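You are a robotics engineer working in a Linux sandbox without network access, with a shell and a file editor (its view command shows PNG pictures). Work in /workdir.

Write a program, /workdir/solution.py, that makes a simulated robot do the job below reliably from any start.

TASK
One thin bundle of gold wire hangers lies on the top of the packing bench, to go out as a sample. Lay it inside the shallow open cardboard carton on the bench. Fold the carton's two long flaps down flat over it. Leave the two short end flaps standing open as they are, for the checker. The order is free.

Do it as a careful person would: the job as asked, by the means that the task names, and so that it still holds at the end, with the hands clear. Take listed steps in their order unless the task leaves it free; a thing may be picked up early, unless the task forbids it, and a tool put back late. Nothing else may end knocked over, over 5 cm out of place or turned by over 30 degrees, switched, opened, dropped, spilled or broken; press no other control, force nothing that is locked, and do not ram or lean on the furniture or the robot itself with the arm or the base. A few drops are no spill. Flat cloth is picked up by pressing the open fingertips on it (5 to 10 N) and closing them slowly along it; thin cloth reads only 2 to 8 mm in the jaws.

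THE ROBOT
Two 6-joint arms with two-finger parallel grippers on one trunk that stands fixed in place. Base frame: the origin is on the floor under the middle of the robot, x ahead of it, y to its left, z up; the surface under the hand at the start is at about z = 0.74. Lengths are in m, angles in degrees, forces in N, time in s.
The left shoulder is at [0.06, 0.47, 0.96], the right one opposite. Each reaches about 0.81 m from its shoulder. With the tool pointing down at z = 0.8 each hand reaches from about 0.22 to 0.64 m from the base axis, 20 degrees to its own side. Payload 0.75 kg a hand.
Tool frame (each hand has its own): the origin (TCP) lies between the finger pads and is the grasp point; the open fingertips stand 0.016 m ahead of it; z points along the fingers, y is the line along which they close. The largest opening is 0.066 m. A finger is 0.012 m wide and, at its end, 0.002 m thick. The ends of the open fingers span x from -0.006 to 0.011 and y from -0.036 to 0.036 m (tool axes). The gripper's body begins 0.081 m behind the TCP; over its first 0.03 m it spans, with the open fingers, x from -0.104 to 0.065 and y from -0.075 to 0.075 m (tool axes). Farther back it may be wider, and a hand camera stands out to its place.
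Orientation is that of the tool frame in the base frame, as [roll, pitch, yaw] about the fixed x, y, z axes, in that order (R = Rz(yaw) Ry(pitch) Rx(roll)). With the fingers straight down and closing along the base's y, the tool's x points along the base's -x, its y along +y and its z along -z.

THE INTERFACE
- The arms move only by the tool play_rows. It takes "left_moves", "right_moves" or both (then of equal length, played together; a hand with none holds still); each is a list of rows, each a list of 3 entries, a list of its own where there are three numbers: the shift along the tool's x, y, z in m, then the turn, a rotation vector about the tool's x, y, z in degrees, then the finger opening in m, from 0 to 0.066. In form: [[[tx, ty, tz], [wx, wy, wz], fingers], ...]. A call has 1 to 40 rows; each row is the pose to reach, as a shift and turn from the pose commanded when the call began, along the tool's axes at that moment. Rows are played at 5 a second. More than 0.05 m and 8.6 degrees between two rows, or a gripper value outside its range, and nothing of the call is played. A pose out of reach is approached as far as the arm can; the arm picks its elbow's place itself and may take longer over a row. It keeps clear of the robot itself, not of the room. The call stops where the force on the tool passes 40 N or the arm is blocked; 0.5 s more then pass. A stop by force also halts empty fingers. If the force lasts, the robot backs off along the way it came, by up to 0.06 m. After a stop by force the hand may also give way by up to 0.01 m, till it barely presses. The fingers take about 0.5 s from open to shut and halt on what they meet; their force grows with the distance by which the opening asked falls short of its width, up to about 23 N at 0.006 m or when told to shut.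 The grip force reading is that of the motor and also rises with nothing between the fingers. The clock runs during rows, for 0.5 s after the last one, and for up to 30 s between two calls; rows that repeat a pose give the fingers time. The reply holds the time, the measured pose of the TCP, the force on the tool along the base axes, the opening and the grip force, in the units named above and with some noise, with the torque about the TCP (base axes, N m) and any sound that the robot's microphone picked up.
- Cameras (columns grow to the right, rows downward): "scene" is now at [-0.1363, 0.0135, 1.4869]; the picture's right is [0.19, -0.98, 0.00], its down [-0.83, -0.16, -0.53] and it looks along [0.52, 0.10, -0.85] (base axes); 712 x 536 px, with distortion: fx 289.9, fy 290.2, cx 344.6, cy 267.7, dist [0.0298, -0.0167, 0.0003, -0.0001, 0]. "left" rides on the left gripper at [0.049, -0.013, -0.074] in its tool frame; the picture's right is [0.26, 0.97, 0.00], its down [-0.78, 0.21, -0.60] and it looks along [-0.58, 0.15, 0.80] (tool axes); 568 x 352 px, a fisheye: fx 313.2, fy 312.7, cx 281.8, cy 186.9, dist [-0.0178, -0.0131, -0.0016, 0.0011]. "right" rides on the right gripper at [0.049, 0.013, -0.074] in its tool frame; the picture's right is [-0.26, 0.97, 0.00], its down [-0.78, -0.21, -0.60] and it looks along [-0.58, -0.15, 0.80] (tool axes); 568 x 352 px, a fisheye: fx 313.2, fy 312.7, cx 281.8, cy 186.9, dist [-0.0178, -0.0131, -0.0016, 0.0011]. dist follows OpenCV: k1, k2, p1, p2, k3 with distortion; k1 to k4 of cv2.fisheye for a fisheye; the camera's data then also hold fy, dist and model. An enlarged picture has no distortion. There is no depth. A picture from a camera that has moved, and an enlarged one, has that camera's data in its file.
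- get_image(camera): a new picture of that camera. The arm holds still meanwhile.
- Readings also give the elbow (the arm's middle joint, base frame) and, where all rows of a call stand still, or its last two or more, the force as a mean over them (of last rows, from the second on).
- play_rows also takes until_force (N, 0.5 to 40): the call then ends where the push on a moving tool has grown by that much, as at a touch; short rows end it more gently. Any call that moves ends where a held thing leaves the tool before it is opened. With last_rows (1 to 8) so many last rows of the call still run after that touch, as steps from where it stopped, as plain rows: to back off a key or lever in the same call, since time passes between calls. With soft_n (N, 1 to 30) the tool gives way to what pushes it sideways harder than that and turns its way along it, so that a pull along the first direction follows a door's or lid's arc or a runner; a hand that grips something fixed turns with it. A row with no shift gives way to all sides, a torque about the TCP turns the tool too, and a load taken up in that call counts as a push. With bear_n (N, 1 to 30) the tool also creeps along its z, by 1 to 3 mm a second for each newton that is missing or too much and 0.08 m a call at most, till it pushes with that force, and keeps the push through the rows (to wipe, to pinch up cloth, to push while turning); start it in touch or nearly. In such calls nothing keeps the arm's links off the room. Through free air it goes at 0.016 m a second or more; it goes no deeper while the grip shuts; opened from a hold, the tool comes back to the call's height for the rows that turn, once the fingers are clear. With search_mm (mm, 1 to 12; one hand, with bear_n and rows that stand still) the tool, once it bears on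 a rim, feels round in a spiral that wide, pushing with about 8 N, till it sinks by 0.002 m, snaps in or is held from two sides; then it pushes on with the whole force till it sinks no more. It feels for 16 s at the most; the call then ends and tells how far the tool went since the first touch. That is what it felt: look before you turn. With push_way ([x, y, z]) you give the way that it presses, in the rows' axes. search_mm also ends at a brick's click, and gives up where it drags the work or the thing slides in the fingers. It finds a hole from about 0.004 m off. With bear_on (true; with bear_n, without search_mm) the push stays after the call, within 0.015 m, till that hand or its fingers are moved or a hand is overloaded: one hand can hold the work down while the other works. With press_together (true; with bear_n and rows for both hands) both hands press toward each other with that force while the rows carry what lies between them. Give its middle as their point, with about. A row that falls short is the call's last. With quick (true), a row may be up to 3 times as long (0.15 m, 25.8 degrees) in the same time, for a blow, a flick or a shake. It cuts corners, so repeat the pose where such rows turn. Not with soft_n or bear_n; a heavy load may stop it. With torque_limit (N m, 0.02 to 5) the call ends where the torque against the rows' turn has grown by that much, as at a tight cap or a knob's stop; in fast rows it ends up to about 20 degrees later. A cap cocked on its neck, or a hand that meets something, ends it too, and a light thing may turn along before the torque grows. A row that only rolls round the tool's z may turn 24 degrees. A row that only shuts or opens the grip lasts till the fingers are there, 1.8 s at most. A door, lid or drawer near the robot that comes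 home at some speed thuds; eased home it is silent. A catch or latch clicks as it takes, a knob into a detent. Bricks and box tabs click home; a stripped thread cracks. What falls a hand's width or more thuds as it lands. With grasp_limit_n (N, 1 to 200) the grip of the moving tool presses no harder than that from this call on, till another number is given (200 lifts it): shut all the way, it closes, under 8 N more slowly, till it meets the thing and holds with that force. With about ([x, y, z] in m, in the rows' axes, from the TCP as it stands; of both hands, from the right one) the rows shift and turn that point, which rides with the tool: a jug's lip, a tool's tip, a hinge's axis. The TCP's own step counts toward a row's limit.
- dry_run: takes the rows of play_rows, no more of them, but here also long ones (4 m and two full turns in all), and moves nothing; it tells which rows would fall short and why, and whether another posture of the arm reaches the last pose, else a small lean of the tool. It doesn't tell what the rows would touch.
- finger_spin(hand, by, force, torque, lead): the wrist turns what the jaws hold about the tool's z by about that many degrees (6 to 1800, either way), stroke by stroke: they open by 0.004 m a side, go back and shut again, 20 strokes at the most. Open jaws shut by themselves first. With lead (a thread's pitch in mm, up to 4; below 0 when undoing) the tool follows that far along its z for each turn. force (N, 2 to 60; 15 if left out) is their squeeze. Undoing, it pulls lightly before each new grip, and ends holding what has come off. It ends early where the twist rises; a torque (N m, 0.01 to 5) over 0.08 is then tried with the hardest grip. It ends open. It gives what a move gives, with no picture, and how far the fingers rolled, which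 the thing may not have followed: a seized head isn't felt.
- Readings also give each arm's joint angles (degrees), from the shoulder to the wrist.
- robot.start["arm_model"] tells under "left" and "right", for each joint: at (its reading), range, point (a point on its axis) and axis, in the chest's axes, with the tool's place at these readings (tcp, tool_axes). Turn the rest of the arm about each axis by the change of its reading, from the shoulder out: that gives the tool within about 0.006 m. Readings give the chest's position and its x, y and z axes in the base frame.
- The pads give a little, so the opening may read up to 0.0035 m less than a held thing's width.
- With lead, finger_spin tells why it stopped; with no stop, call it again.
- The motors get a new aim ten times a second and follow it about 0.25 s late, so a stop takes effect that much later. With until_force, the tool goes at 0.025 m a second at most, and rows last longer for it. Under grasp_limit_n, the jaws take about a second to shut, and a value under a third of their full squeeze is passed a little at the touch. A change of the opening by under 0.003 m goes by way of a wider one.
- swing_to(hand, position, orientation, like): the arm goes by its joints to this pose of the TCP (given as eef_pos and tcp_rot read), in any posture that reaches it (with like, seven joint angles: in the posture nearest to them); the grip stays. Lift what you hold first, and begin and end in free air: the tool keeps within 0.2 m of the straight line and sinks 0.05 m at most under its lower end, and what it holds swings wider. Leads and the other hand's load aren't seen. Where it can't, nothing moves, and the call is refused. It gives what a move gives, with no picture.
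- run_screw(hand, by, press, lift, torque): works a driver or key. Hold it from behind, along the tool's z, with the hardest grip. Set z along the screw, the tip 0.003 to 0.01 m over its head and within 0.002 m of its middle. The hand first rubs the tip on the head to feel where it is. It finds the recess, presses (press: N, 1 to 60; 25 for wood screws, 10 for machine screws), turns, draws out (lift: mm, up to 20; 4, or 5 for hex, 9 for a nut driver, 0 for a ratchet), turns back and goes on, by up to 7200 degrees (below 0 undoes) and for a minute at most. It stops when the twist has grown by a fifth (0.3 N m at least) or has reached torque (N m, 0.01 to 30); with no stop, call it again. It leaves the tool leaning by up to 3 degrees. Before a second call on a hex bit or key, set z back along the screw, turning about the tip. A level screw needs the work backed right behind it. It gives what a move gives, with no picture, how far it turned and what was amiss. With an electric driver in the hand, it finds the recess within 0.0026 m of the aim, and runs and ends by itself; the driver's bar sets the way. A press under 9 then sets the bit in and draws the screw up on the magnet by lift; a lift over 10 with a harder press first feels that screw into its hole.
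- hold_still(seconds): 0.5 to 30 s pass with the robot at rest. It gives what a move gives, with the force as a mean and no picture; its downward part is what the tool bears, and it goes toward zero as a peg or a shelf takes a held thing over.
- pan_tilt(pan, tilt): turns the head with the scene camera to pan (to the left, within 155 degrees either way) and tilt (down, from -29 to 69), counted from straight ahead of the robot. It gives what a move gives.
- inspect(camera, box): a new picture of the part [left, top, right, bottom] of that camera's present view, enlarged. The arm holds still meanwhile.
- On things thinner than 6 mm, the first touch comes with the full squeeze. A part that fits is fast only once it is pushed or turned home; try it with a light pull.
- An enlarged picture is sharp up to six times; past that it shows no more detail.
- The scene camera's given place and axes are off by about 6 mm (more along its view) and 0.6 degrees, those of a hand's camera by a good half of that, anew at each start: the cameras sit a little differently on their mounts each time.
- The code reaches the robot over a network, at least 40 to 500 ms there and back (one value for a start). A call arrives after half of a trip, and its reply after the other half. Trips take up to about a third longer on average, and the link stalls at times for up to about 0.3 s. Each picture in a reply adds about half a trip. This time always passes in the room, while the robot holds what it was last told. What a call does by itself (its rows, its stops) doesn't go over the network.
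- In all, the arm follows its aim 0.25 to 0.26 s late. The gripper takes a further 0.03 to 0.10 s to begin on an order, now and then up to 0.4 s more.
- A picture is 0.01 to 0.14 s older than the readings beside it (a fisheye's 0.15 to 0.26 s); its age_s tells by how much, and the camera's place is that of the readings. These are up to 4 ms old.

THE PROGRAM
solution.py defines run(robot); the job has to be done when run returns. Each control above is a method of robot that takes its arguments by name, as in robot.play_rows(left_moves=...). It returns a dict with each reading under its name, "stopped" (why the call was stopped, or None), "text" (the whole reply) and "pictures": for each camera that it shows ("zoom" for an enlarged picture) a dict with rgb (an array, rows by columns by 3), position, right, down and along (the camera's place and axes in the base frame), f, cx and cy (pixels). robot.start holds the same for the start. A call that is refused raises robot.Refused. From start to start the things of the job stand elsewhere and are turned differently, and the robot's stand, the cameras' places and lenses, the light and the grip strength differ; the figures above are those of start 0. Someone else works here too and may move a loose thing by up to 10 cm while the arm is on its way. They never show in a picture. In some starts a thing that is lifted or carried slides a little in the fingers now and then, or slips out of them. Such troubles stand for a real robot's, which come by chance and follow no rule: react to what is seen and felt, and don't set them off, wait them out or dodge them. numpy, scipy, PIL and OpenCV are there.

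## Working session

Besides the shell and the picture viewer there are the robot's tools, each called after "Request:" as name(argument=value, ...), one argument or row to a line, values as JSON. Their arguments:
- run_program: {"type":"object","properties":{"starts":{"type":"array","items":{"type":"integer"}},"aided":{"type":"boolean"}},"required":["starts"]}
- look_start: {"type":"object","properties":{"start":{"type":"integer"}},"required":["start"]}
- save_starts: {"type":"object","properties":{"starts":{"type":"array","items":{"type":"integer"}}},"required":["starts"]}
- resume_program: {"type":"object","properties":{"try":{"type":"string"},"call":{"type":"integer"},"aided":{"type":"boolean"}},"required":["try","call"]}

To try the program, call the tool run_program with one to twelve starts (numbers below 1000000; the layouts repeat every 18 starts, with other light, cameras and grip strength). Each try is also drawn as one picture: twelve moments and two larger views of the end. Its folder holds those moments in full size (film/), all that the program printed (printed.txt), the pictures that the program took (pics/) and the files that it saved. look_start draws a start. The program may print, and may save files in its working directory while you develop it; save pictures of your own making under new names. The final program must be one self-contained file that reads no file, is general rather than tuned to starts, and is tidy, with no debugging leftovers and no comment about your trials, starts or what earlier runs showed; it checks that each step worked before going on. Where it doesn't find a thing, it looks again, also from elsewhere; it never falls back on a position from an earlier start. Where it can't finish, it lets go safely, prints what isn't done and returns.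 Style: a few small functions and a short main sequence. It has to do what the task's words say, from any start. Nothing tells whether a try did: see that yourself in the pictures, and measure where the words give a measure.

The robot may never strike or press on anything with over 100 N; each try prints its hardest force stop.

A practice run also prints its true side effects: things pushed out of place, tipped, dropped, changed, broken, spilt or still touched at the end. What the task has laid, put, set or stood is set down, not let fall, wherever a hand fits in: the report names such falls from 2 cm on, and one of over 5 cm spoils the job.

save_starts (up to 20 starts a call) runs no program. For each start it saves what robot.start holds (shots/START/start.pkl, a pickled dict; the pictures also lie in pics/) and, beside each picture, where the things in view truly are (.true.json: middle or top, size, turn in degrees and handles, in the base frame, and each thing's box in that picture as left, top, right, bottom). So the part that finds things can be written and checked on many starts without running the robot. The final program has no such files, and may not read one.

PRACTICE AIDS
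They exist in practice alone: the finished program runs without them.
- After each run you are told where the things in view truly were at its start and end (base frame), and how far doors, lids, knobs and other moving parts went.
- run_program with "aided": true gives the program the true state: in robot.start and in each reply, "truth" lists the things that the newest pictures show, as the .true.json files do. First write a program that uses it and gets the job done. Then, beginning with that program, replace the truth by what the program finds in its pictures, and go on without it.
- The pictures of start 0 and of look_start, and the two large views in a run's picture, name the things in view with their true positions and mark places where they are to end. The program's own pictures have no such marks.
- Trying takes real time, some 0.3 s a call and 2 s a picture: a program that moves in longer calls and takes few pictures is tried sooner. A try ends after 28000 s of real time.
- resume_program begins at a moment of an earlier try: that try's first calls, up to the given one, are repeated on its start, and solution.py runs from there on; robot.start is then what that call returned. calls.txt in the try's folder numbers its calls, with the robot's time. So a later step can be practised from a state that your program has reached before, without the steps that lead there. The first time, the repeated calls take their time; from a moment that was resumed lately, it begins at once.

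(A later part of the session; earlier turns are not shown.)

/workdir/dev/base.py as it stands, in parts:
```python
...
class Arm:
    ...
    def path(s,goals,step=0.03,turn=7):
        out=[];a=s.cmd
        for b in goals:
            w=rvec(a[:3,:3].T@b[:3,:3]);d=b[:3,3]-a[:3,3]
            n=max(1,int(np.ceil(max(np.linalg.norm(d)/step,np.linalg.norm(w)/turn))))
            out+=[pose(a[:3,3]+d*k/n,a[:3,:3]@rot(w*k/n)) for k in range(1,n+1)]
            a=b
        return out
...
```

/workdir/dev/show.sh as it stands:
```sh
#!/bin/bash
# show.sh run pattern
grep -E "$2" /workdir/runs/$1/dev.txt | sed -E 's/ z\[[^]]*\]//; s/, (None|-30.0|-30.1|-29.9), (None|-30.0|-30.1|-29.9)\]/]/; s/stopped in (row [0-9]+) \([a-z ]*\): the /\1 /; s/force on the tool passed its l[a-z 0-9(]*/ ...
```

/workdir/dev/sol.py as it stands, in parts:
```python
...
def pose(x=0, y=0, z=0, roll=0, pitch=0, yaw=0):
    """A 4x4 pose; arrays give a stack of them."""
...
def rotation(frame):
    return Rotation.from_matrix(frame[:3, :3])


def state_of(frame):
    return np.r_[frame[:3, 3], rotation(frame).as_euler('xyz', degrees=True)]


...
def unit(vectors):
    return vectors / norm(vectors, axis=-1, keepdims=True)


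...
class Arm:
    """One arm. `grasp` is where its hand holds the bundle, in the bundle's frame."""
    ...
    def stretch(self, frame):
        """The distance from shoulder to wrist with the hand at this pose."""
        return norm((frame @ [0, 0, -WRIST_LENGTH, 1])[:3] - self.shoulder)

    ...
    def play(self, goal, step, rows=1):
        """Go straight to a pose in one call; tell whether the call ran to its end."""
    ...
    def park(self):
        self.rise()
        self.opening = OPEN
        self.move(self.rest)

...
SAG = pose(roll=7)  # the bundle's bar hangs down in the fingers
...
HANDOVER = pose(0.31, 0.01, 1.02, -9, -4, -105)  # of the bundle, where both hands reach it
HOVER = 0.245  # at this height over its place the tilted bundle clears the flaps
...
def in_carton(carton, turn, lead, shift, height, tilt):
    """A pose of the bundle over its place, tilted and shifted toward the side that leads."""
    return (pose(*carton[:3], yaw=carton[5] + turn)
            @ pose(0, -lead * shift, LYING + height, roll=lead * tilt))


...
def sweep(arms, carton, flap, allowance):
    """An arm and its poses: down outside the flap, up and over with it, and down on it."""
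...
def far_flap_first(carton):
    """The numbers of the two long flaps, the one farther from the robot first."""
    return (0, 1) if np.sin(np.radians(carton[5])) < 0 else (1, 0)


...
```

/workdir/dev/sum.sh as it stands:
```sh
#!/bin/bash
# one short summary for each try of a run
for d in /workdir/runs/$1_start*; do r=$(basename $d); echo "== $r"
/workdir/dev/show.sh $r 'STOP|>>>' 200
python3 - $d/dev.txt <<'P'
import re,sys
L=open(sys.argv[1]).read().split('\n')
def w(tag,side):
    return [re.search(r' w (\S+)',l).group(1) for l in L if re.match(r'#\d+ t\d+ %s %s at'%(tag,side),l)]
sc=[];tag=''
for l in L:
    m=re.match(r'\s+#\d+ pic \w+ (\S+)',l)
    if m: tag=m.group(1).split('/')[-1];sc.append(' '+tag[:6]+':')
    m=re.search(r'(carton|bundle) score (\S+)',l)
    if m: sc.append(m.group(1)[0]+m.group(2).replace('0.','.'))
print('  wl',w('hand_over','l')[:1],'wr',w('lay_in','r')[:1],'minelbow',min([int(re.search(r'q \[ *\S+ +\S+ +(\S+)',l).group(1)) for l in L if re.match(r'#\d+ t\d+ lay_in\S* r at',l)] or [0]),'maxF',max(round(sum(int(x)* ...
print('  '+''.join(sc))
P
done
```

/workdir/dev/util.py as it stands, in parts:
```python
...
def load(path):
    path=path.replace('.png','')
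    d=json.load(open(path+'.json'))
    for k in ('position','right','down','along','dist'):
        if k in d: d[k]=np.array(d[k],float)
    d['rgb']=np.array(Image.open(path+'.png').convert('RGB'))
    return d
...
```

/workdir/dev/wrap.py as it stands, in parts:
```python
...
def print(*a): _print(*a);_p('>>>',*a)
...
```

Request:
run_program(
  starts=[77,80,81,82,83,84,85,88],
  aided=false,
)

```text
start 77: the program ran to its end; ended at 230 s after 109 calls; force stops 0; side effects: none; picture: runs/023_start77/film.png
truly, at the start (base frame, m): thin hanger bundle middle [0.428, 0.503, 0.754], turned -90.0 degrees; sample carton top [0.46, -0.132, 0.748], turned 173.0 degrees; sample carton back flap middle [0.447, -0.243, 0.864], turned to -10.0 degrees (shut 90.0, open 0.0); sample carton front flap middle [0.473, -0.014, 0.862], turned to -20.0 degrees (shut 90.0, open 0.0); old returns label middle [0.5, -0.46, 1.011], turned -86.0 degrees; sample carton right flap middle [0.227, -0.106, 0.853], turned to -30.0 degrees (shut 90.0, open 0.0); sample carton middle [0.46, -0.132, 0.777], turned 173.0 degrees; marker pen middle [0.46, 0.305, 0.749], turned -35.0 degrees; rubber stamp middle [0.55, 0.3, 0.779], turned -90.0 degrees; sealed cardboard box middle [0.598, -0.522, 0.942], turned -92.0 degrees; sample carton left flap middle [0.693, -0.159, 0.853], turned to -30.0 degrees (shut 90.0, open 0.0); lot card middle [0.465, 0.435, 0.74], turned -87.0 degrees
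truly, at the end (base frame, m): thin hanger bundle middle [0.465, -0.138, 0.761], turned 174.0 degrees; sample carton back flap middle [0.453, -0.196, 0.817], turned to 90.0 degrees (shut 90.0, open 0.0); sample carton front flap middle [0.466, -0.086, 0.817], turned to 89.7 degrees (shut 90.0, open 0.0); old returns label middle [0.5, -0.46, 1.011], turned -86.0 degrees; sample carton right flap middle [0.227, -0.115, 0.853], turned to -30.1 degrees (shut 90.0, open 0.0); lot card middle [0.462, 0.434, 0.74], turned -87.0 degrees; marker pen middle [0.46, 0.305, 0.749], turned -35.0 degrees; sponge middle [0.58, 0.485, 0.756]; rubber stamp middle [0.55, 0.3, 0.779], turned -90.0 degrees
truly, parts that move: sample carton back flap turns from 90 (shut) to 0 (open) degrees: -10 at the start, -11.3 to 90.4 on the way, 90 at the end; sample carton front flap turns from 90 (shut) to 0 (open) degrees: -20 at the start, -20 to 90.1 on the way, 89.7 at the end; sample carton right flap turns from 90 (shut) to 0 (open) degrees: -30 at the start, -30.1 to -30 on the way, -30.1 at the end; sample carton left flap turns from 90 (shut) to 0 (open) degrees: -30 at the start, -30.1 to -30 on the way, -30.1 at the end; printer power switch slides from 0 (shut) to 16 (open) mm: 0 at the start, 0 to 0 on the way, 0 at the end; print key slides from 0 (shut) to 3 (open) mm: -0 at the start, -0 to -0 on the way, -0 at the end; label drawer slides from 0 (shut) to 340 (open) mm: 0 at the start, 0 to 0 on the way, 0 at the end
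Done: the bundle lies in the carton under the two folded long flaps.

start 80: the program ran to its end; ended at 293 s after 146 calls; force stops 0; side effects: none; picture: runs/023_start80/film.png
truly, at the start (base frame, m): thin hanger bundle middle [0.378, 0.553, 0.754], turned -90.0 degrees; sample carton top [0.374, -0.022, 0.748], turned 92.0 degrees; sample carton back flap middle [0.263, -0.026, 0.864], turned to -10.0 degrees (shut 90.0, open 0.0); sample carton front flap middle [0.493, -0.018, 0.862], turned to -20.0 degrees (shut 90.0, open 0.0); sample carton right flap middle [0.365, 0.212, 0.853], turned to -30.0 degrees (shut 90.0, open 0.0); sample carton left flap middle [0.383, -0.256, 0.853], turned to -30.0 degrees (shut 90.0, open 0.0); marker pen middle [0.41, 0.355, 0.749], turned -35.0 degrees; rubber stamp middle [0.5, 0.35, 0.779], turned -90.0 degrees; sample carton middle [0.374, -0.022, 0.777], turned 92.0 degrees; old returns label middle [0.45, -0.41, 1.011], turned -86.0 degrees; print key middle [0.659, 0.362, 0.832], slid to -0.0 (shut 0.0, open 0.003); lot card middle [0.415, 0.485, 0.74], turned -87.0 degrees; printer power switch middle [0.658, 0.427, 0.834], slid to 0.0 (shut 0.0, open 0.016)
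truly, at the end (base frame, m): thin hanger bundle middle [0.372, -0.019, 0.761], turned -89.0 degrees; sample carton back flap middle [0.313, -0.019, 0.817], turned to 90.0 degrees (shut 90.0, open 0.0); sample carton front flap middle [0.424, -0.018, 0.817], turned to 89.7 degrees (shut 90.0, open 0.0); old returns label middle [0.45, -0.41, 1.011], turned -86.0 degrees; sample carton left flap middle [0.37, -0.253, 0.853], turned to -30.1 degrees (shut 90.0, open 0.0); sample carton right flap middle [0.366, 0.215, 0.853], turned to -30.1 degrees (shut 90.0, open 0.0); lot card middle [0.415, 0.485, 0.74], turned -87.0 degrees; marker pen middle [0.419, 0.353, 0.749], turned -41.0 degrees; rubber stamp middle [0.5, 0.35, 0.779], turned -90.0 degrees; sponge middle [0.536, 0.536, 0.756]; sealed cardboard box middle [0.548, -0.472, 0.942], turned -92.0 degrees; printer power switch middle [0.658, 0.427, 0.834], slid to 0.0 (shut 0.0, open 0.016); print key middle [0.659, 0.362, 0.832], slid to -0.0 (shut 0.0, open 0.003)
truly, parts that move: sample carton back flap turns from 90 (shut) to 0 (open) degrees: -10 at the start, -14.4 to 90.3 on the way, 90 at the end; sample carton front flap turns from 90 (shut) to 0 (open) degrees: -20 at the start, -20 to 90.4 on the way, 89.7 at the end; sample carton right flap turns from 90 (shut) to 0 (open) degrees: -30 at the start, -30.1 to -30 on the way, -30.1 at the end; sample carton left flap turns from 90 (shut) to 0 (open) degrees: -30 at the start, -30.1 to -30 on the way, -30.1 at the end; print key slides from 0 (shut) to 3 (open) mm: -0 at the start, -0 to -0 on the way, -0 at the end; printer power switch slides from 0 (shut) to 16 (open) mm: 0 at the start, 0 to 0 on the way, 0 at the end; label drawer slides from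 0 (shut) to 340 (open) mm: 0 at the start, 0 to 0 on the way, 0 at the end
Setback: the bundle slipped out of the left hand
Done: the bundle lies in the carton under the two folded long flaps.

start 81: the program ran to its end; ended at 270 s after 118 calls; force stops 0; side effects: none; picture: runs/023_start81/film.png
truly, at the start (base frame, m): thin hanger bundle middle [0.378, 0.503, 0.754], turned -90.0 degrees; sample carton top [0.44, -0.05, 0.748], turned -47.0 degrees; sample carton back flap middle [0.521, 0.026, 0.864], turned to -10.0 degrees (shut 90.0, open 0.0); sample carton front flap middle [0.353, -0.131, 0.862], turned to -20.0 degrees (shut 90.0, open 0.0); sample carton left flap middle [0.281, 0.122, 0.853], turned to -30.0 degrees (shut 90.0, open 0.0); sample carton middle [0.44, -0.05, 0.777], turned -47.0 degrees; old returns label middle [0.45, -0.46, 1.011], turned -86.0 degrees; sample carton right flap middle [0.599, -0.222, 0.853], turned to -30.0 degrees (shut 90.0, open 0.0); marker pen middle [0.41, 0.305, 0.749], turned -35.0 degrees; rubber stamp middle [0.5, 0.3, 0.779], turned -90.0 degrees; print key middle [0.659, 0.312, 0.832], slid to -0.0 (shut 0.0, open 0.003); lot card middle [0.415, 0.435, 0.74], turned -87.0 degrees; sealed cardboard box middle [0.548, -0.522, 0.942], turned -92.0 degrees
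truly, at the end (base frame, m): thin hanger bundle middle [0.441, -0.048, 0.761], turned -47.0 degrees; sample carton back flap middle [0.48, -0.014, 0.817], turned to 89.7 degrees (shut 90.0, open 0.0); sample carton front flap middle [0.398, -0.089, 0.817], turned to 90.0 degrees (shut 90.0, open 0.0); old returns label middle [0.45, -0.46, 1.011], turned -86.0 degrees; lot card middle [0.421, 0.438, 0.74], turned -86.0 degrees; marker pen middle [0.41, 0.305, 0.749], turned -35.0 degrees; sponge middle [0.53, 0.485, 0.756]; sample carton left flap middle [0.282, 0.122, 0.853], turned to -30.1 degrees (shut 90.0, open 0.0); rubber stamp middle [0.5, 0.3, 0.779], turned -90.0 degrees; sealed cardboard box middle [0.548, -0.522, 0.942], turned -92.0 degrees; printer power switch middle [0.658, 0.377, 0.834], slid to 0.0 (shut 0.0, open 0.016)
truly, parts that move: sample carton back flap turns from 90 (shut) to 0 (open) degrees: -10 at the start, -10 to 90.1 on the way, 89.7 at the end; sample carton front flap turns from 90 (shut) to 0 (open) degrees: -20 at the start, -20 to 90.3 on the way, 90 at the end; sample carton left flap turns from 90 (shut) to 0 (open) degrees: -30 at the start, -30.1 to -30 on the way, -30.1 at the end; sample carton right flap turns from 90 (shut) to 0 (open) degrees: -30 at the start, -30.1 to -30 on the way, -30.1 at the end; print key slides from 0 (shut) to 3 (open) mm: -0 at the start, -0 to -0 on the way, -0 at the end; printer power switch slides from 0 (shut) to 16 (open) mm: 0 at the start, 0 to 0 on the way, 0 at the end; label drawer slides from 0 (shut) to 340 (open) mm: 0 at the start, 0 to 0 on the way, 0 at the end; printer lid turns from 0 (shut) to 105 (open) degrees: -0 at the start, -0 to -0 on the way, -0 at the end
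Done: the bundle lies in the carton under the two folded long flaps.

start 82: the program ran to its end; ended at 220 s after 106 calls; force stops 0; side effects: none; picture: runs/023_start82/film.png
truly, at the start (base frame, m): thin hanger bundle middle [0.478, 0.403, 0.754], turned -90.0 degrees; sample carton top [0.526, -0.219, 0.748], turned 17.0 degrees; sample carton back flap middle [0.493, -0.113, 0.864], turned to -10.0 degrees (shut 90.0, open 0.0); sample carton front flap middle [0.562, -0.333, 0.862], turned to -20.0 degrees (shut 90.0, open 0.0); sample carton left flap middle [0.302, -0.289, 0.853], turned to -30.0 degrees (shut 90.0, open 0.0); old returns label middle [0.55, -0.56, 1.011], turned -86.0 degrees; marker pen middle [0.51, 0.205, 0.749], turned -35.0 degrees; sample carton middle [0.526, -0.219, 0.777], turned 17.0 degrees; tool drawer middle [0.381, 0.12, 0.621], slid to 0.0 (shut 0.0, open 0.34); sealed cardboard box middle [0.648, -0.622, 0.942], turned -92.0 degrees; rubber stamp middle [0.6, 0.2, 0.779], turned -90.0 degrees
truly, at the end (base frame, m): thin hanger bundle middle [0.54, -0.229, 0.761], turned -162.0 degrees; sample carton top [0.531, -0.234, 0.748], turned 17.0 degrees; sample carton back flap middle [0.514, -0.181, 0.817], turned to 90.0 degrees (shut 90.0, open 0.0); sample carton front flap middle [0.547, -0.287, 0.817], turned to 89.8 degrees (shut 90.0, open 0.0); sample carton left flap middle [0.307, -0.304, 0.853], turned to -30.1 degrees (shut 90.0, open 0.0); lot card middle [0.514, 0.335, 0.74], turned -87.0 degrees; old returns label middle [0.55, -0.56, 1.011], turned -86.0 degrees
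truly, parts that move: sample carton back flap turns from 90 (shut) to 0 (open) degrees: -10 at the start, -10 to 90.2 on the way, 90 at the end; sample carton front flap turns from 90 (shut) to 0 (open) degrees: -20 at the start, -20 to 90.2 on the way, 89.8 at the end; sample carton left flap turns from 90 (shut) to 0 (open) degrees: -30 at the start, -30.1 to -30 on the way, -30.1 at the end; tool drawer slides from 0 (shut) to 340 (open) mm: 0 at the start, 0 to 0 on the way, 0 at the end; printer power switch slides from 0 (shut) to 16 (open) mm: 0 at the start, 0 to 0 on the way, 0 at the end; print key slides from 0 (shut) to 3 (open) mm: -0 at the start, -0 to -0 on the way, -0 at the end; label drawer slides from 0 (shut) to 340 (open) mm: 0 at the start, 0 to 0 on the way, 0 at the end; sample carton right flap turns from 90 (shut) to 0 (open) degrees: -30 at the start, -30.1 to -30 on the way, -30.1 at the end
Done: the bundle lies in the carton under the two folded long flaps.

start 83: the program ran to its end; ended at 242 s after 107 calls; force stops 0; side effects: none; picture: runs/023_start83/film.png
truly, at the start (base frame, m): thin hanger bundle middle [0.428, 0.503, 0.754], turned -90.0 degrees; sample carton top [0.459, -0.129, 0.748], turned 150.0 degrees; sample carton back flap middle [0.403, -0.225, 0.864], turned to -10.0 degrees (shut 90.0, open 0.0); sample carton front flap middle [0.519, -0.026, 0.862], turned to -20.0 degrees (shut 90.0, open 0.0); sample carton right flap middle [0.257, -0.011, 0.853], turned to -30.0 degrees (shut 90.0, open 0.0); old returns label middle [0.5, -0.46, 1.011], turned -86.0 degrees; marker pen middle [0.46, 0.305, 0.749], turned -35.0 degrees; sample carton middle [0.459, -0.129, 0.777],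 turned 150.0 degrees; rubber stamp middle [0.55, 0.3, 0.779], turned -90.0 degrees; sample carton left flap middle [0.661, -0.248, 0.853], turned to -30.0 degrees (shut 90.0, open 0.0); lot card middle [0.465, 0.435, 0.74], turned -87.0 degrees
truly, at the end (base frame, m): thin hanger bundle middle [0.463, -0.131, 0.761], turned 150.0 degrees; sample carton back flap middle [0.431, -0.181, 0.817], turned to 90.0 degrees (shut 90.0, open 0.0); sample carton front flap middle [0.487, -0.085, 0.817], turned to 89.7 degrees (shut 90.0, open 0.0); old returns label middle [0.5, -0.46, 1.011], turned -86.0 degrees; lot card middle [0.465, 0.435, 0.74], turned -87.0 degrees; marker pen middle [0.46, 0.305, 0.749], turned -35.0 degrees; sample carton right flap middle [0.256, -0.015, 0.853], turned to -30.1 degrees (shut 90.0, open 0.0); rubber stamp middle [0.55, 0.3, 0.779], turned -90.0 degrees; sponge middle [0.58, 0.485, 0.756]
truly, parts that move: sample carton back flap turns from 90 (shut) to 0 (open) degrees: -10 at the start, -14.2 to 90.3 on the way, 90 at the end; sample carton front flap turns from 90 (shut) to 0 (open) degrees: -20 at the start, -20 to 90 on the way, 89.7 at the end; sample carton right flap turns from 90 (shut) to 0 (open) degrees: -30 at the start, -30.1 to -30 on the way, -30.1 at the end; sample carton left flap turns from 90 (shut) to 0 (open) degrees: -30 at the start, -30.1 to -30 on the way, -30.1 at the end; printer power switch slides from 0 (shut) to 16 (open) mm: 0 at the start, 0 to 0 on the way, 0 at the end; print key slides from 0 (shut) to 3 (open) mm: -0 at the start, -0 to -0 on the way, -0 at the end; printer lid turns from 0 (shut) to 105 (open) degrees: -0 at the start, -0 to -0 on the way, -0 at the end; label drawer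 slides from 0 (shut) to 340 (open) mm: 0 at the start, 0 to 0 on the way, 0 at the end
Done: the bundle lies in the carton under the two folded long flaps.

start 84: the program ran to its end; ended at 228 s after 107 calls; force stops 0; side effects: none; picture: runs/023_start84/film.png
truly, at the start (base frame, m): thin hanger bundle middle [0.478, 0.503, 0.754], turned -90.0 degrees; sample carton top [0.472, -0.033, 0.748], turned 9.0 degrees; sample carton back flap middle [0.455, 0.077, 0.864], turned to -10.0 degrees (shut 90.0, open 0.0); sample carton front flap middle [0.491, -0.151, 0.862], turned to -20.0 degrees (shut 90.0, open 0.0); sample carton left flap middle [0.241, -0.07, 0.853], turned to -30.0 degrees (shut 90.0, open 0.0); sample carton middle [0.472, -0.033, 0.777], turned 9.0 degrees; marker pen middle [0.51, 0.305, 0.749], turned -35.0 degrees; rubber stamp middle [0.6, 0.3, 0.779], turned -90.0 degrees
truly, at the end (base frame, m): thin hanger bundle middle [0.485, -0.041, 0.761], turned -171.0 degrees; sample carton back flap middle [0.466, 0.009, 0.817], turned to 90.0 degrees (shut 90.0, open 0.0); sample carton front flap middle [0.483, -0.101, 0.817], turned to 89.7 degrees (shut 90.0, open 0.0); sample carton left flap middle [0.243, -0.081, 0.853], turned to -30.0 degrees (shut 90.0, open 0.0); old returns label middle [0.55, -0.46, 1.011], turned -86.0 degrees; lot card middle [0.515, 0.435, 0.74], turned -87.0 degrees; marker pen middle [0.51, 0.305, 0.749], turned -35.0 degrees
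truly, parts that move: sample carton back flap turns from 90 (shut) to 0 (open) degrees: -10 at the start, -10 to 90.1 on the way, 90 at the end; sample carton front flap turns from 90 (shut) to 0 (open) degrees: -20 at the start, -20.1 to 90.2 on the way, 89.7 at the end; sample carton left flap turns from 90 (shut) to 0 (open) degrees: -30 at the start, -30 to -29.9 on the way, -30 at the end; printer power switch slides from 0 (shut) to 16 (open) mm: 0 at the start, 0 to 0 on the way, 0 at the end; print key slides from 0 (shut) to 3 (open) mm: -0 at the start, -0 to -0 on the way, -0 at the end; label drawer slides from 0 (shut) to 340 (open) mm: 0 at the start, 0 to 0 on the way, 0 at the end; tool drawer slides from 0 (shut) to 340 (open) mm: 0 at the start, 0 to 0 on the way, 0 at the end; sample carton right flap turns from 90 (shut) to 0 (open) degrees: -30 at the start, -30.1 to -30 on the way, -30.1 at the end
Done: the bundle lies in the carton under the two folded long flaps.

start 85: the program ran to its end; ended at 235 s after 115 calls; force stops 0; side effects: none; picture: runs/023_start85/film.png
truly, at the start (base frame, m): thin hanger bundle middle [0.378, 0.503, 0.754], turned -90.0 degrees; sample carton top [0.444, -0.02, 0.748], turned 64.0 degrees; sample carton back flap middle [0.344, 0.029, 0.864], turned to -10.0 degrees (shut 90.0, open 0.0); sample carton front flap middle [0.551, -0.073, 0.862], turned to -20.0 degrees (shut 90.0, open 0.0); sample carton left flap middle [0.341, -0.23, 0.853], turned to -30.0 degrees (shut 90.0, open 0.0); sample carton right flap middle [0.547, 0.19, 0.853], turned to -30.0 degrees (shut 90.0, open 0.0); sample carton middle [0.444, -0.02, 0.777], turned 64.0 degrees; marker pen middle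 [0.41, 0.305, 0.749], turned -35.0 degrees; rubber stamp middle [0.5, 0.3, 0.779], turned -90.0 degrees; old returns label middle [0.45, -0.46, 1.011], turned -86.0 degrees; lot card middle [0.415, 0.435, 0.74], turned -87.0 degrees; print key middle [0.659, 0.312, 0.832], slid to -0.0 (shut 0.0, open 0.003)
truly, at the end (base frame, m): thin hanger bundle middle [0.436, -0.012, 0.761], turned -115.0 degrees; sample carton back flap middle [0.381, 0.011, 0.817], turned to 90.0 degrees (shut 90.0, open 0.0); sample carton front flap middle [0.481, -0.037, 0.817], turned to 89.8 degrees (shut 90.0, open 0.0); old returns label middle [0.45, -0.46, 1.011], turned -86.0 degrees; sample carton left flap middle [0.329, -0.224, 0.853], turned to -30.0 degrees (shut 90.0, open 0.0); lot card middle [0.415, 0.435, 0.74], turned -87.0 degrees; marker pen middle [0.41, 0.305, 0.749], turned -35.0 degrees; sponge middle [0.53, 0.485, 0.756]; rubber stamp middle [0.5, 0.3, 0.779], turned -90.0 degrees; sample carton right flap middle [0.532, 0.198, 0.853], turned to -30.0 degrees (shut 90.0, open 0.0); printer power switch middle [0.658, 0.377, 0.834], slid to 0.0 (shut 0.0, open 0.016); sealed cardboard box middle [0.548, -0.522, 0.942], turned -92.0 degrees
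truly, parts that move: sample carton back flap turns from 90 (shut) to 0 (open) degrees: -10 at the start, -10 to 90 on the way, 90 at the end; sample carton front flap turns from 90 (shut) to 0 (open) degrees: -20 at the start, -20 to 90.2 on the way, 89.8 at the end; sample carton left flap turns from 90 (shut) to 0 (open) degrees: -30 at the start, -30 to -30 on the way, -30 at the end; sample carton right flap turns from 90 (shut) to 0 (open) degrees: -30 at the start, -30 to -30 on the way, -30 at the end; print key slides from 0 (shut) to 3 (open) mm: -0 at the start, -0 to -0 on the way, -0 at the end; printer power switch slides from 0 (shut) to 16 (open) mm: 0 at the start, 0 to 0 on the way, 0 at the end; label drawer slides from 0 (shut) to 340 (open) mm: 0 at the start, 0 to 0 on the way, 0 at the end
Done: the bundle lies in the carton under the two folded long flaps.

start 88: the program ran to its end; ended at 293 s after 147 calls; force stops 26, the hardest at 40 N; side effects: none; picture: runs/023_start88/film.png
truly, at the start (base frame, m): thin hanger bundle middle [0.428, 0.503, 0.754], turned -90.0 degrees; sample carton top [0.447, -0.008, 0.748], turned 130.0 degrees; sample carton back flap middle [0.362, -0.079, 0.864], turned to -10.0 degrees (shut 90.0, open 0.0); sample carton front flap middle [0.538, 0.068, 0.862], turned to -20.0 degrees (shut 90.0, open 0.0); sample carton right flap middle [0.297, 0.172, 0.853], turned to -30.0 degrees (shut 90.0, open 0.0); sample carton middle [0.447, -0.008, 0.777], turned 130.0 degrees; sample carton left flap middle [0.597, -0.188, 0.853], turned to -30.0 degrees (shut 90.0, open 0.0); marker pen middle [0.46, 0.305, 0.749], turned -35.0 degrees; old returns label middle [0.5, -0.46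, 1.011], turned -86.0 degrees; rubber stamp middle [0.55, 0.3, 0.779], turned -90.0 degrees
truly, at the end (base frame, m): thin hanger bundle middle [0.457, 0.003, 0.761], turned -46.0 degrees; sample carton top [0.454, 0.0, 0.748], turned 132.0 degrees; sample carton back flap middle [0.371, -0.074, 0.864], turned to -10.0 degrees (shut 90.0, open 0.0); sample carton front flap middle [0.543, 0.08, 0.862], turned to -20.2 degrees (shut 90.0, open 0.0); old returns label middle [0.5, -0.46, 1.011], turned -86.0 degrees; sample carton right flap middle [0.298, 0.175, 0.853], turned to -29.9 degrees (shut 90.0, open 0.0); lot card middle [0.465, 0.435, 0.74], turned -87.0 degrees; marker pen middle [0.46, 0.305, 0.749], turned -35.0 degrees; rubber stamp middle [0.55, 0.3, 0.779], turned -90.0 degrees; sponge middle [0.58, 0.485, 0.756]
truly, parts that move: sample carton back flap turns from 90 (shut) to 0 (open) degrees: -10 at the start, -10 to -10 on the way, -10 at the end; sample carton front flap turns from 90 (shut) to 0 (open) degrees: -20 at the start, -20.4 to -20 on the way, -20.2 at the end; sample carton right flap turns from 90 (shut) to 0 (open) degrees: -30 at the start, -30 to -29.9 on the way, -29.9 at the end; sample carton left flap turns from 90 (shut) to 0 (open) degrees: -30 at the start, -30 to -30 on the way, -30 at the end; printer power switch slides from 0 (shut) to 16 (open) mm: 0 at the start, 0 to 0 on the way, 0 at the end; print key slides from 0 (shut) to 3 (open) mm: -0 at the start, -0 to -0 on the way, -0 at the end; label drawer slides from 0 (shut) to 340 (open) mm: 0 at the start, 0 to 0 on the way, 0 at the end
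Setback: the right arm is blocked
Setback: the right arm is blocked
Setback: the right arm is blocked
Setback: the right arm is blocked
Setback: the right arm is blocked
Not done: the bundle is not in the carton and the long flaps are not folded (the right arm is blocked).
```

```bash
cd /workdir && dev/sum.sh 023 | grep -E '==|wl|slipped' | cut -c1-150; dev/show.sh 023_start88 '^#|>>>' 200 | grep -vE "pick_up|hand_over" | cut -c1-190 | head -70
```

```text
== 023_start77
  wl ['0.0082/33.3'] wr ['0.0076/32.6'] minelbow 90 maxF 33
== 023_start80
>>> Setback: the bundle slipped out of the left hand
  wl ['0.0082/33.1'] wr ['0.0069/32.7'] minelbow 88 maxF 35
== 023_start81
  wl ['0.0078/32.6'] wr ['0.0078/32.3'] minelbow 48 maxF 31
== 023_start82
  wl ['0.0078/33.0'] wr ['0.0078/33.1'] minelbow 96 maxF 30
== 023_start83
  wl ['0.0087/25.5'] wr ['0.008/25.5'] minelbow 74 maxF 34
== 023_start84
  wl ['0.0085/28.3'] wr ['0.0067/28.6'] minelbow 64 maxF 28
== 023_start85
  wl ['0.0082/33.3'] wr ['0.0078/33.1'] minelbow 83 maxF 33
== 023_start88
  wl ['0.0084/32.3'] wr ['0.0077/32.9'] minelbow 44 maxF 37
#1 t3 park r at [0.2013, -0.3284, 1.1212] err [1 2 1] [0.7 -0.5 -0.1] F [5 8 8] w 0.0657/0.1 q [45 -29 106 0 103 45] 
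#2 t5 park l at [0.302, 0.4493, 1.0772] err [2 -1 -3] [-0.7 0.6 0. ] F [12 0 7] w 0.0658/0.0 q [4 -22 108 1 94 4] 
#56 t102 lay_in r at [0.4786, -0.0233, 1.0007] err [0 -3 -10] [-1.6 0.1 0.2] F [-26 -19 -16] w 0.0077/32.9 q [37 42 44 31 76 -68] 
#59 t111 lay_in r at [0.4729, -0.0209, 0.9237] err [2 -7 -38] [-4.7 2.2 1.6] F [-23 -16 -10] w 0.0077/33.0 q [38 43 58 36 64 -78] STOP row 5 force
#60 t113 lay_in r at [0.4748, -0.0173, 0.9202] err [4 -4 -42] [-3.6 1.9 0.6] F [-11 -8 -6] w 0.0077/33.2 q [38 43 59 37 62 -79] STOP row 7 force
#61 t116 lay_in r at [0.4728, -0.0175, 0.9178] err [2 -4 -44] [-3.4 2. 1.1] F [3 2 -1] w 0.0077/33.1 q [38 43 60 37 62 -80] STOP row 11 force
#62 t119 lay_in r at [0.4723, -0.0178, 0.9143] err [1 -4 -48] [-3.4 2. 1. ] F [1 1 -3] w 0.0077/33.2 q [38 43 60 37 61 -80] STOP row 12 force
>>> Setback: the right arm is blocked
#64 t122 retreat r at [0.4725, -0.0187, 0.973] err [0 -1 -27] [-1.6 1.9 0.1] F [-9 -7 -16] w 0.0077/32.9 q [38 42 49 34 73 -71] 
#71 t134 lay_in r at [0.4755, -0.0184, 0.9698] err [6 -4 -39] [-3.1 2.2 0.5] F [-6 -4 -5] w 0.0077/33.5 q [38 42 50 33 71 -72] STOP row 1 force
#72 t135 lay_in r at [0.4736, -0.0165, 0.9675] err [4 -2 -41] [-3. 2.7 -0. ] F [11 9 -17] w 0.0077/33.4 q [38 42 50 34 71 -71] 
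#75 t144 lay_in r at [0.4713, -0.0172, 0.9587] err [7 -2 -35] [-6.1 4.4 0.8] F [-25 -19 -12] w 0.0077/33.6 q [38 42 52 34 69 -74] STOP row 2 force
#76 t146 lay_in r at [0.47, -0.0191, 0.9378] err [6 -4 -56] [-6.3 4.2 0.9] F [-23 -19 -11] w 0.0077/33.3 q [38 42 56 34 66 -76] STOP row 6 force
#77 t148 lay_in r at [0.4699, -0.019, 0.9294] err [6 -4 -65] [-6.1 3.4 1.4] F [-7 -6 -5] w 0.0077/33.7 q [38 42 58 35 64 -78] STOP row 9 force
#78 t151 lay_in r at [0.4681, -0.0202, 0.9208] err [4 -5 -73] [-6.2 3.6 1.6] F [-9 -6 -6] w 0.0077/33.1 q [38 42 59 35 63 -79] STOP row 10 force
>>> Setback: the right arm is blocked
#80 t153 retreat r at [0.4684, -0.0207, 0.9824] err [0 -1 -18] [-1.1 1.2 0.2] F [-15 -12 -16] w 0.0075/32.7 q [38 42 48 32 75 -71] 
#87 t169 lay_in r at [0.4741, -0.0179, 0.9697] err [5 -4 -39] [-3.7 1.7 0.6] F [-4 -3 -4] w 0.0074/32.7 q [38 42 50 33 71 -72] STOP row 1 force
#88 t170 lay_in r at [0.4716, -0.0189, 0.9593] err [2 -5 -49] [-3.9 2. 1.2] F [6 4 -1] w 0.0074/33.0 q [38 42 52 33 70 -74] STOP row 4 force
#89 t172 lay_in r at [0.4709, -0.0172, 0.963] err [2 -3 -45] [-3.4 3.2 -0.1] F [6 3 -19] w 0.0074/32.5 q [38 42 52 34 70 -72] 
#92 t180 lay_in r at [0.4701, -0.0174, 0.9559] err [5 -3 -44] [-6.4 4.4 0.9] F [-15 -11 -10] w 0.0074/33.1 q [38 42 54 34 68 -74] STOP row 2 force
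#93 t182 lay_in r at [0.4677, -0.0201, 0.9331] err [3 -6 -66] [-6.9 4.6 1.1] F [-7 -5 -6] w 0.0074/32.8 q [38 42 58 34 65 -77] STOP row 5 force
#94 t185 lay_in r at [0.4645, -0.0219, 0.9208] err [0 -8 -79] [-7. 4.6 1.6] F [-4 -3 -4] w 0.0074/33.2 q [38 42 60 35 64 -79] STOP row 9 force
#95 t188 lay_in r at [0.4658, -0.0205, 0.9205] err [1 -6 -79] [-6.4 4. 1.6] F [-3 -2 -2] w 0.0074/33.0 q [38 42 60 36 63 -79] STOP row 14 force
>>> Setback: the right arm is blocked
#97 t190 retreat r at [0.4664, -0.0211, 0.9787] err [1 -1 -21] [-1.4 1.5 0.1] F [-14 -10 -16] w 0.0075/32.5 q [38 42 49 32 74 -72] 
#104 t206 lay_in r at [0.4726, -0.0144, 0.9789] err [4 0 -30] [-2.3 2.2 -0. ] F [28 22 -4] w 0.0074/32.8 q [38 42 50 34 71 -72] 
#107 t213 lay_in r at [0.4701, -0.0174, 0.9577] err [6 -2 -30] [-4.9 3.2 0.9] F [-25 -20 -11] w 0.0075/33.2 q [38 41 54 34 68 -75] STOP row 2 force
#108 t215 lay_in r at [0.4678, -0.0185, 0.936] err [3 -3 -51] [-4.7 3.2 1.1] F [-24 -18 -11] w 0.0074/33.0 q [38 41 58 35 64 -78] STOP row 6 force
#109 t218 lay_in r at [0.4691, -0.0175, 0.9337] err [5 -2 -54] [-4.3 2.5 1.2] F [-1 -1 -3] w 0.0074/32.9 q [38 42 59 36 63 -79] STOP row 10 force
#110 t220 lay_in r at [0.4672, -0.0193, 0.9268] err [3 -4 -60] [-4.7 2.9 1.2] F [-2 -1 -3] w 0.0074/33.1 q [38 42 60 36 63 -79] STOP row 11 force
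>>> Setback: the right arm is blocked
#112 t223 retreat r at [0.4675, -0.0197, 0.9798] err [0 0 -20] [-1.2 1.2 0.1] F [-14 -10 -16] w 0.0075/32.9 q [38 41 50 33 73 -72] 
#119 t238 lay_in r at [0.4734, -0.0152, 0.9833] err [4 -1 -25] [-1.9 1.4 0.2] F [25 18 -3] w 0.0074/32.6 q [38 41 50 34 71 -72] 
#122 t245 lay_in r at [0.4691, -0.0183, 0.9477] err [4 -4 -32] [-4.7 2.4 1.1] F [-15 -12 -9] w 0.0074/33.2 q [38 41 56 34 66 -76] STOP row 3 force
#123 t247 lay_in r at [0.4676, -0.0195, 0.931] err [3 -5 -49] [-4.6 2.5 0.9] F [-3 -2 -5] w 0.0074/33.2 q [38 41 60 35 63 -78] STOP row 6 force
#124 t250 lay_in r at [0.4654, -0.0198, 0.9243] err [0 -6 -56] [-4.3 2.6 1.2] F [-1 -1 -3] w 0.0075/33.2 q [38 41 61 36 62 -79] STOP row 12 force
#125 t253 lay_in r at [0.4649, -0.0178, 0.9275] err [0 -4 -52] [-3.7 3.6 0.2] F [26 19 -16] w 0.0074/32.9 q [38 41 61 37 62 -78] 
#128 t260 lay_in r at [0.4635, -0.0189, 0.9223] err [-3 -6 -36] [-5.3 4.7 1.3] F [-21 -16 -10] w 0.0075/33.1 q [38 41 62 37 61 -80] STOP row 2 force
#129 t262 lay_in r at [0.4702, -0.0157, 0.9158] err [3 -3 -42] [-3.7 2. 0.7] F [-2 -2 -5] w 0.0075/32.9 q [38 41 64 38 57 -83] STOP row 7 force
#130 t265 lay_in r at [0.467, -0.0165, 0.9104] err [0 -4 -48] [-3.9 2.3 1.3] F [4 2 -1] w 0.0075/33.2 q [38 41 65 39 57 -84] STOP row 11 force
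#131 t269 lay_in r at [0.4665, -0.017, 0.9067] err [0 -4 -51] [-3.7 2.3 0.9] F [4 3 -3] w 0.0075/33.3 q [38 41 66 39 56 -85] STOP row 12 force
>>> Setback: the right arm is blocked
#133 t271 retreat r at [0.467, -0.018, 0.9599] err [1 -1 -40] [-2.4 2.9 0.2] F [1 3 -18] w 0.0075/32.7 q [38 41 55 34 68 -75] 
>>> Not done: the bundle is not in the carton and the long flaps are not folded (the right arm is blocked).
#135 t273 set_down r at [0.4655, -0.0256, 0.9718] err [0 -3 -4] [-0.4 0.4 -0.4] F [-26 -21 -15] w 0.0075/32.9 q [38 44 44 31 80 -69] 
#136 t277 set_down r at [0.4781, -0.0091, 0.7917] err [-3 -4 -5] [-1. 0.8 -0.2] F [-26 -22 -1] w 0.0075/33.2 q [39 61 48 34 63 -80] 
#137 t278 set_down/lower r at [0.479, -0.008, 0.7871] err [-2 -3 -4] [-0.9 0.5 -0.2] F [-14 -10 -3] w 0.0075/32.8 q [39 61 48 34 62 -80] 
#138 t279 set_down/lower r at [0.4794, -0.0072, 0.7822] err [-2 -2 -3] [-0.7 0.6 -0.2] F [-14 -12 -1] w 0.0072/32.4 q [39 62 48 34 62 -80] 
#139 t280 set_down/lower r at [0.4792, -0.0072, 0.7772] err [-2 -2 -2] [-0.7 0.5 -0.3] F [-15 -13 1] w 0.0072/32.9 q [39 62 48 34 62 -81] 
#140 t281 set_down/lower r at [0.4793, -0.0065, 0.7735] err [-2 -2 1] [-0.6 0.6 -0.5] F [-19 -16 3] w 0.0073/32.8 q [39 63 48 35 61 -81] 
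#141 t282 set_down/lower r at [0.4801, -0.0057, 0.7715] err [-1 -1 5] [-0.2 0.3 -0.5] F [-7 -8 5] w 0.0069/32.7 q [39 63 47 35 60 -81] 
#142 t283 set_down/lower r at [0.4805, -0.0053, 0.7714] err [-1 0 11] [0. 0.3 -0.4] F [-21 -20 11] w 0.0069/33.0 q [39 63 47 35 60 -82] 
#143 t284 set_down/lower r at [0.4813, -0.0037, 0.7714] err [0 1 17] [0.6 0.2 -0.5] F [-23 -21 13] w 0.0069/32.8 q [39 63 47 36 60 -82] 
#144 t286 set_down/let_go/grip r at [0.4844, -0.002, 0.7718] err [3 3 17] [1.2 -0. -1.2] F [-14 -13 10] w 0.0398/0.2 q [38 64 47 36 60 -82] 
#145 t287 set_down/let_go r at [0.4742, 0.0016, 0.8443] err [-2 -3 -20] [-0.7 2.5 -1.2] F [-4 -4 -8] w 0.0398/0.0 q [39 58 43 33 69 -73] 
#146 t289 set_down/let_go/park r at [0.4541, -0.0186, 0.9792] err [0 1 -19] [-0.8 2.3 -0.7] F [-3 -1 -9] w 0.0398/0.0 q [39 44 43 31 81 -66] 
#147 t293 set_down/let_go/park r at [0.1979, -0.3242, 1.125] err [-2 6 5] [1.2 0.3 -0.3] F [5 8 8] w 0.0661/0.1 q [46 -29 105 1 104 46] 
```

View /workdir/runs/023_start88/film.png

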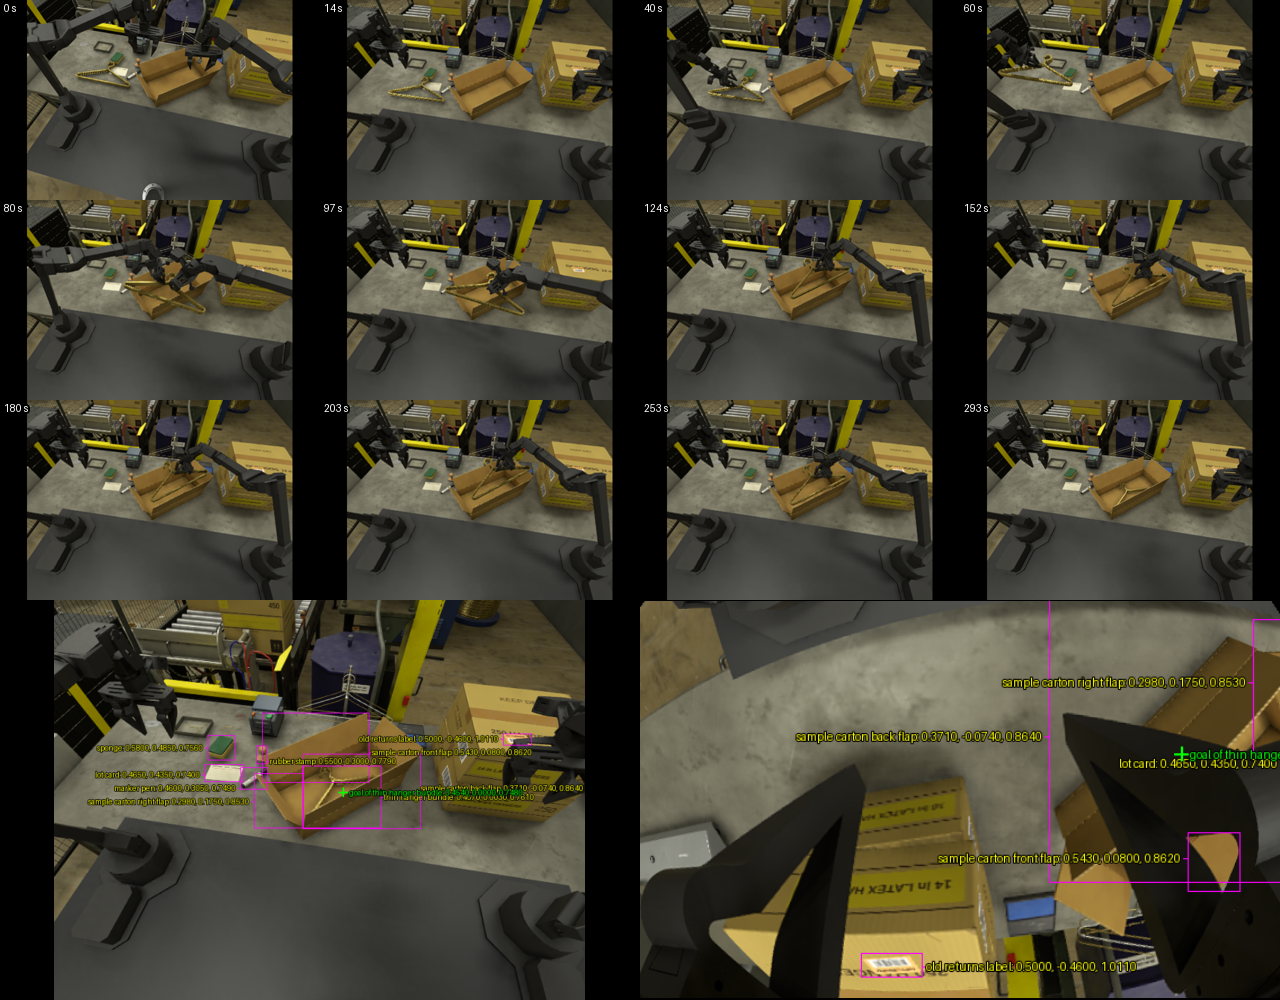

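```bash
cd /workdir && grep -m3 "force" runs/023_start88/calls.txt | cut -c1-400; cat > dev/k1.py <<'E'
import sys;sys.path.insert(0,'dev')
from sol import *
import json,glob,pickle
np.set_printoptions(suppress=True,linewidth=200)
class R: start=pickle.load(open('shots/0/start.pkl','rb'))
left = Arm(R, 'left', shoulder=(0.06, 0.47, 0.96), rest=None, grasp=pose(-0.026, 0.005, 0, 180, -25, 25))
right = Arm(R, 'right', shoulder=(0.06, -0.47, 0.96), rest=None, grasp=pose(0.027, 0.0045, 0, 180, 33, -25))
def cartons():
    for k in range(18):
        f=sorted(glob.glob('/workdir/shots/%d/pics/*scene*.true.json'%k))[0];T=json.load(open(f))
        T=T if isinstance(T,list) else T.get('things',T);d={}
        for t in T: d.setdefault(t['name'],{}).update(t)
        c=d['sample carton'];yield k,np.r_[(c.get('centre') or c.get('top'))[:2],0.817,0,0,c['yaw'],-10,-20,-30,-30]
if __name__=='__main__':
    M=R.start['arm_model']['right'];print({k:(v if k!='joints' else [(j['at'],j['range'],np.round(j['point'],3).tolist(),np.round(j['axis'],2).tolist()) for j in v]) for k,v in M.items()} if isinstance(M,dict) else M)
    for k,c in cartons():
        out=[]
        for arm in (right,left):
            best=None
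            for way in itertools.product((0,180),(1,-1)):
                st=[arm.stretch(in_carton(c,*way,0,h,t)@inv(SAG)@arm.grasp) for h,t in((HOVER,15),(0.07,15),(0,5))]
                tw=np.degrees(rotation(inv(HANDOVER)@in_carton(c,*way,0,0,5)).magnitude())
                e=max(st)+0.015*(way[1]<0)+(tw>135)
                if best is None or e<best[0]: best=(e,way,np.round(st,3),round(tw))
            out+=best[1:]
        fs=[]
        for flap in far_flap_first(c):
            a,fr=sweep((left,right),c,flap,10);fs.append((a.side[0],np.round([a.stretch(f) for f in fr],3).max()))
        print(k,c[[0,1,5]],*out,*['%s%.3f'%f for f in fs])
E
python3 dev/k1.py | cut -c1-900
```

```text
{'at': [52.09, 17.57, 0.0, 71.97, 0.01, 91.21, 51.94], 'range': [[-175.0, 175.0], [-104.0, 70.0], [0.0, 0.0], [2.0, 178.0], [-175.0, 175.0], [-105.0, 126.0], [-175.0, 175.0]], 'point': [[0.06, -0.47, -0.0481], [0.06, -0.47, 0.0], [0.06, -0.47, 0.0], [0.1505, -0.3538, 0.268], [0.2734, -0.196, 0.2696], [0.3348, -0.1171, 0.2704], [0.334, -0.1181, 0.1657]], 'axis': [[0.0, 0.0, 1.0], [-0.789, 0.6144, 0.0], [0.0, 0.0, 0.0], [-0.789, 0.6144, 0.0], [0.6144, 0.789, 0.0081], [-0.789, 0.6144, 0.0001], [-0.0081, -0.0102, -0.9999]], 'slides': [False, False, False, False, False, False, False], 'tcp': [0.3333, -0.1191, 0.0707], 'tool_axes': [[-1.0, -0.0018, 0.0073], [-0.0019, 0.9999, -0.0102], [-0.0073, -0.0102, -0.9999]]}
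0 [  0.397  -0.067 -72.   ] (0, 1) [0.459 0.412 0.438] 36 (0, 1) [0.567 0.524 0.529] 36 l0.560 r0.501
1 [  0.492  -0.063 -71.   ] (0, 1) [0.533 0.492 0.52 ] 37 (0, 1) [0.612 0.573 0.582] 37 l0.578 r0.557
2 [  0.404  -0.043 106.   ] (180, 1) [0.475 0.429 0.455] 35 (180, 1) [0.55  0.506 0.513] 35 l0.560 r0.525
3 [  0.436  -0.009 -52.   ] (0, 1) [0.555 0.517 0.545] 55 (0, 1) [0.555 0.511 0.507] 55 l0.547 r0.559
4 [   0.432   -0.068 -116.   ] (0, 1) [0.459 0.411 0.418] 18 (0, 1) [0.601 0.561 0.588] 18 r0.560 l0.559
5 [  0.46   -0.132 174.   ] (0, -1) [0.478 0.428 0.452] 81 (180, -1) [0.669 0.631 0.656] 99 l0.560 r0.445
6 [  0.429  -0.059 112.   ] (180, 1) [0.493 0.448 0.476] 40 (180, 1) [0.578 0.535 0.54 ] 40 l0.560 r0.525
7 [  0.5    -0.078 -70.   ] (0, 1) [0.533 0.493 0.521] 38 (0, 1) [0.628 0.59  0.598] 38 l0.587 r0.559
8 [ 0.374 -0.022 92.   ] (180, 1) [0.458 0.41  0.429] 23 (180, 1) [0.517 0.469 0.484] 23 l0.560 r0.517
9 [  0.44  -0.05 -47.  ] (0, 1) [0.546 0.507 0.535] 60 (0, 1) [0.596 0.555 0.547] 60 l0.558 r0.536
10 [ 0.526 -0.219 17.   ] (180, -1) [0.456 0.403 0.409] 58 (0, -1) [0.801 0.771 0.8  ] 122 r0.447 r0.524
11 [  0.459  -0.129 150.   ] (0, -1) [0.52  0.475 0.504] 105 (180, -1) [0.651 0.612 0.626] 75 l0.560 r0.479
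12 [ 0.472 -0.033  9.   ] (180, -1) [0.536 0.491 0.512] 66 (0, -1) [0.612 0.571 0.598] 114 r0.556 l0.559
13 [ 0.444 -0.02  64.   ] (180, 1) [0.499 0.456 0.462] 18 (180, 1) [0.576 0.534 0.562] 18 r0.560 l0.559
14 [  0.464  -0.053 -96.   ] (0, 1) [0.488 0.444 0.463] 17 (0, 1) [0.592 0.551 0.573] 17 r0.590 r0.536
15 [  0.473  -0.122 -67.   ] (0, 1) [0.498 0.454 0.483] 41 (0, 1) [0.65  0.613 0.617] 41 l0.577 r0.517
16 [  0.447  -0.008 130.   ] (180, 1) [0.568 0.53  0.559] 57 (180, 1) [0.562 0.519 0.514] 57 l0.552 r0.559
17 [  0.425  -0.009 -61.   ] (0, 1) [0.53  0.49  0.518] 47 (0, 1) [0.542 0.496 0.498] 47 l0.557 r0.558
```

```bash
cd /workdir && head -c 600 runs/023_start88/calls.txt; echo; python3 - <<'E'
s=open('dev/sol.py').read()
s+='''

import pickle
def run(robot):
    left = Arm(robot, 'left', shoulder=(0.06, 0.47, 0.96), rest=pose(0.3, 0.45, 1.08, 180, 0, 180), grasp=None)
    right = Arm(robot, 'right', shoulder=(0.06, -0.47, 0.96), rest=pose(0.2, -0.33, 1.12, 180, 0, 180), grasp=None)
    left.other, right.other = right, left
    np.set_printoptions(suppress=True,linewidth=200)
    left.park()
    F=open('dev.txt','w',buffering=1);LOG=[]
    a=right;d=unit(np.array([0.41,0.45,0]))
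    def at(r,tilt=0,z=1.02):
        f=pose(*(a.shoulder+d*r+[0,0,z+0.2-0.96]),yaw=47.7)@pose(pitch=tilt)@pose(z=-0.2,roll=180,yaw=180)
        return f
    def say(tag,ok,goal):
        r=a.reading;g=lambda n:r['right_'+n];LOG.append((tag,{k:v for k,v in r.items() if k!='pictures'}))
        F.write('%s st %.3f err %s F %s T %s q %s %s\\n'%(tag,a.stretch(a.now),((a.now-goal)[:3,3]*1000).round().astype(int),g('contact_force'),g('wrist_torque'),np.delete(g('joint angles'),2),'' if ok else r['stopped']))
    def go(tag,goal,step):
        for k in range(5):
            ok=a.play(goal,step);say(tag,ok,goal)
            if ok: break
    go('start',at(0.42),0.03)
    for step in (0.03,0.008):
        for tilt in (0,15,-15):
            go('out s%s t%s'%(step,tilt),at(0.505,tilt),step)
            go('in  s%s t%s'%(step,tilt),at(0.42),step)
    for tilt in (15,-15):
        for r,t in((0.505,tilt),(0.42,0)):
            g=at(r,t);s=state_of(g)
            a.reading=robot.swing_to(hand='right',position=s[:3].tolist(),orientation=s[3:].tolist());a.aim=a.now if a.reading['stopped'] else g
            say('swing %s %s'%(r,t),not a.reading['stopped'],g)
    pickle.dump((robot.start['arm_model'],LOG),open('fr.pkl','wb'))
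'''
open('solution.py','w').write(s)
E
```

```text
1 2.6 s play_rows
2 5.2 s play_rows
3 6.3 s pan_tilt
4 6.4 s get_image
5 14.2 s inspect
6 15.9 s inspect
7 26.2 s pan_tilt
8 26.3 s get_image
9 30.2 s inspect
10 34.7 s play_rows
11 36.9 s play_rows
12 37.9 s hold_still
13 38.0 s get_image
14 40.1 s play_rows
15 41.2 s hold_still
16 41.2 s get_image
17 43.2 s play_rows
18 44.2 s hold_still
19 44.3 s get_image
20 46.7 s play_rows
21 47.9 s play_rows
22 48.7 s play_rows
23 49.5 s play_rows
24 50.4 s play_rows
25 51.2 s play_rows
26 51.9 s play_rows
27 52.7 s play_rows
28 53.5 s play_rows
29 55.2 s play_rows
30 56.8 s play_rows
31 59.6 s play_row
```

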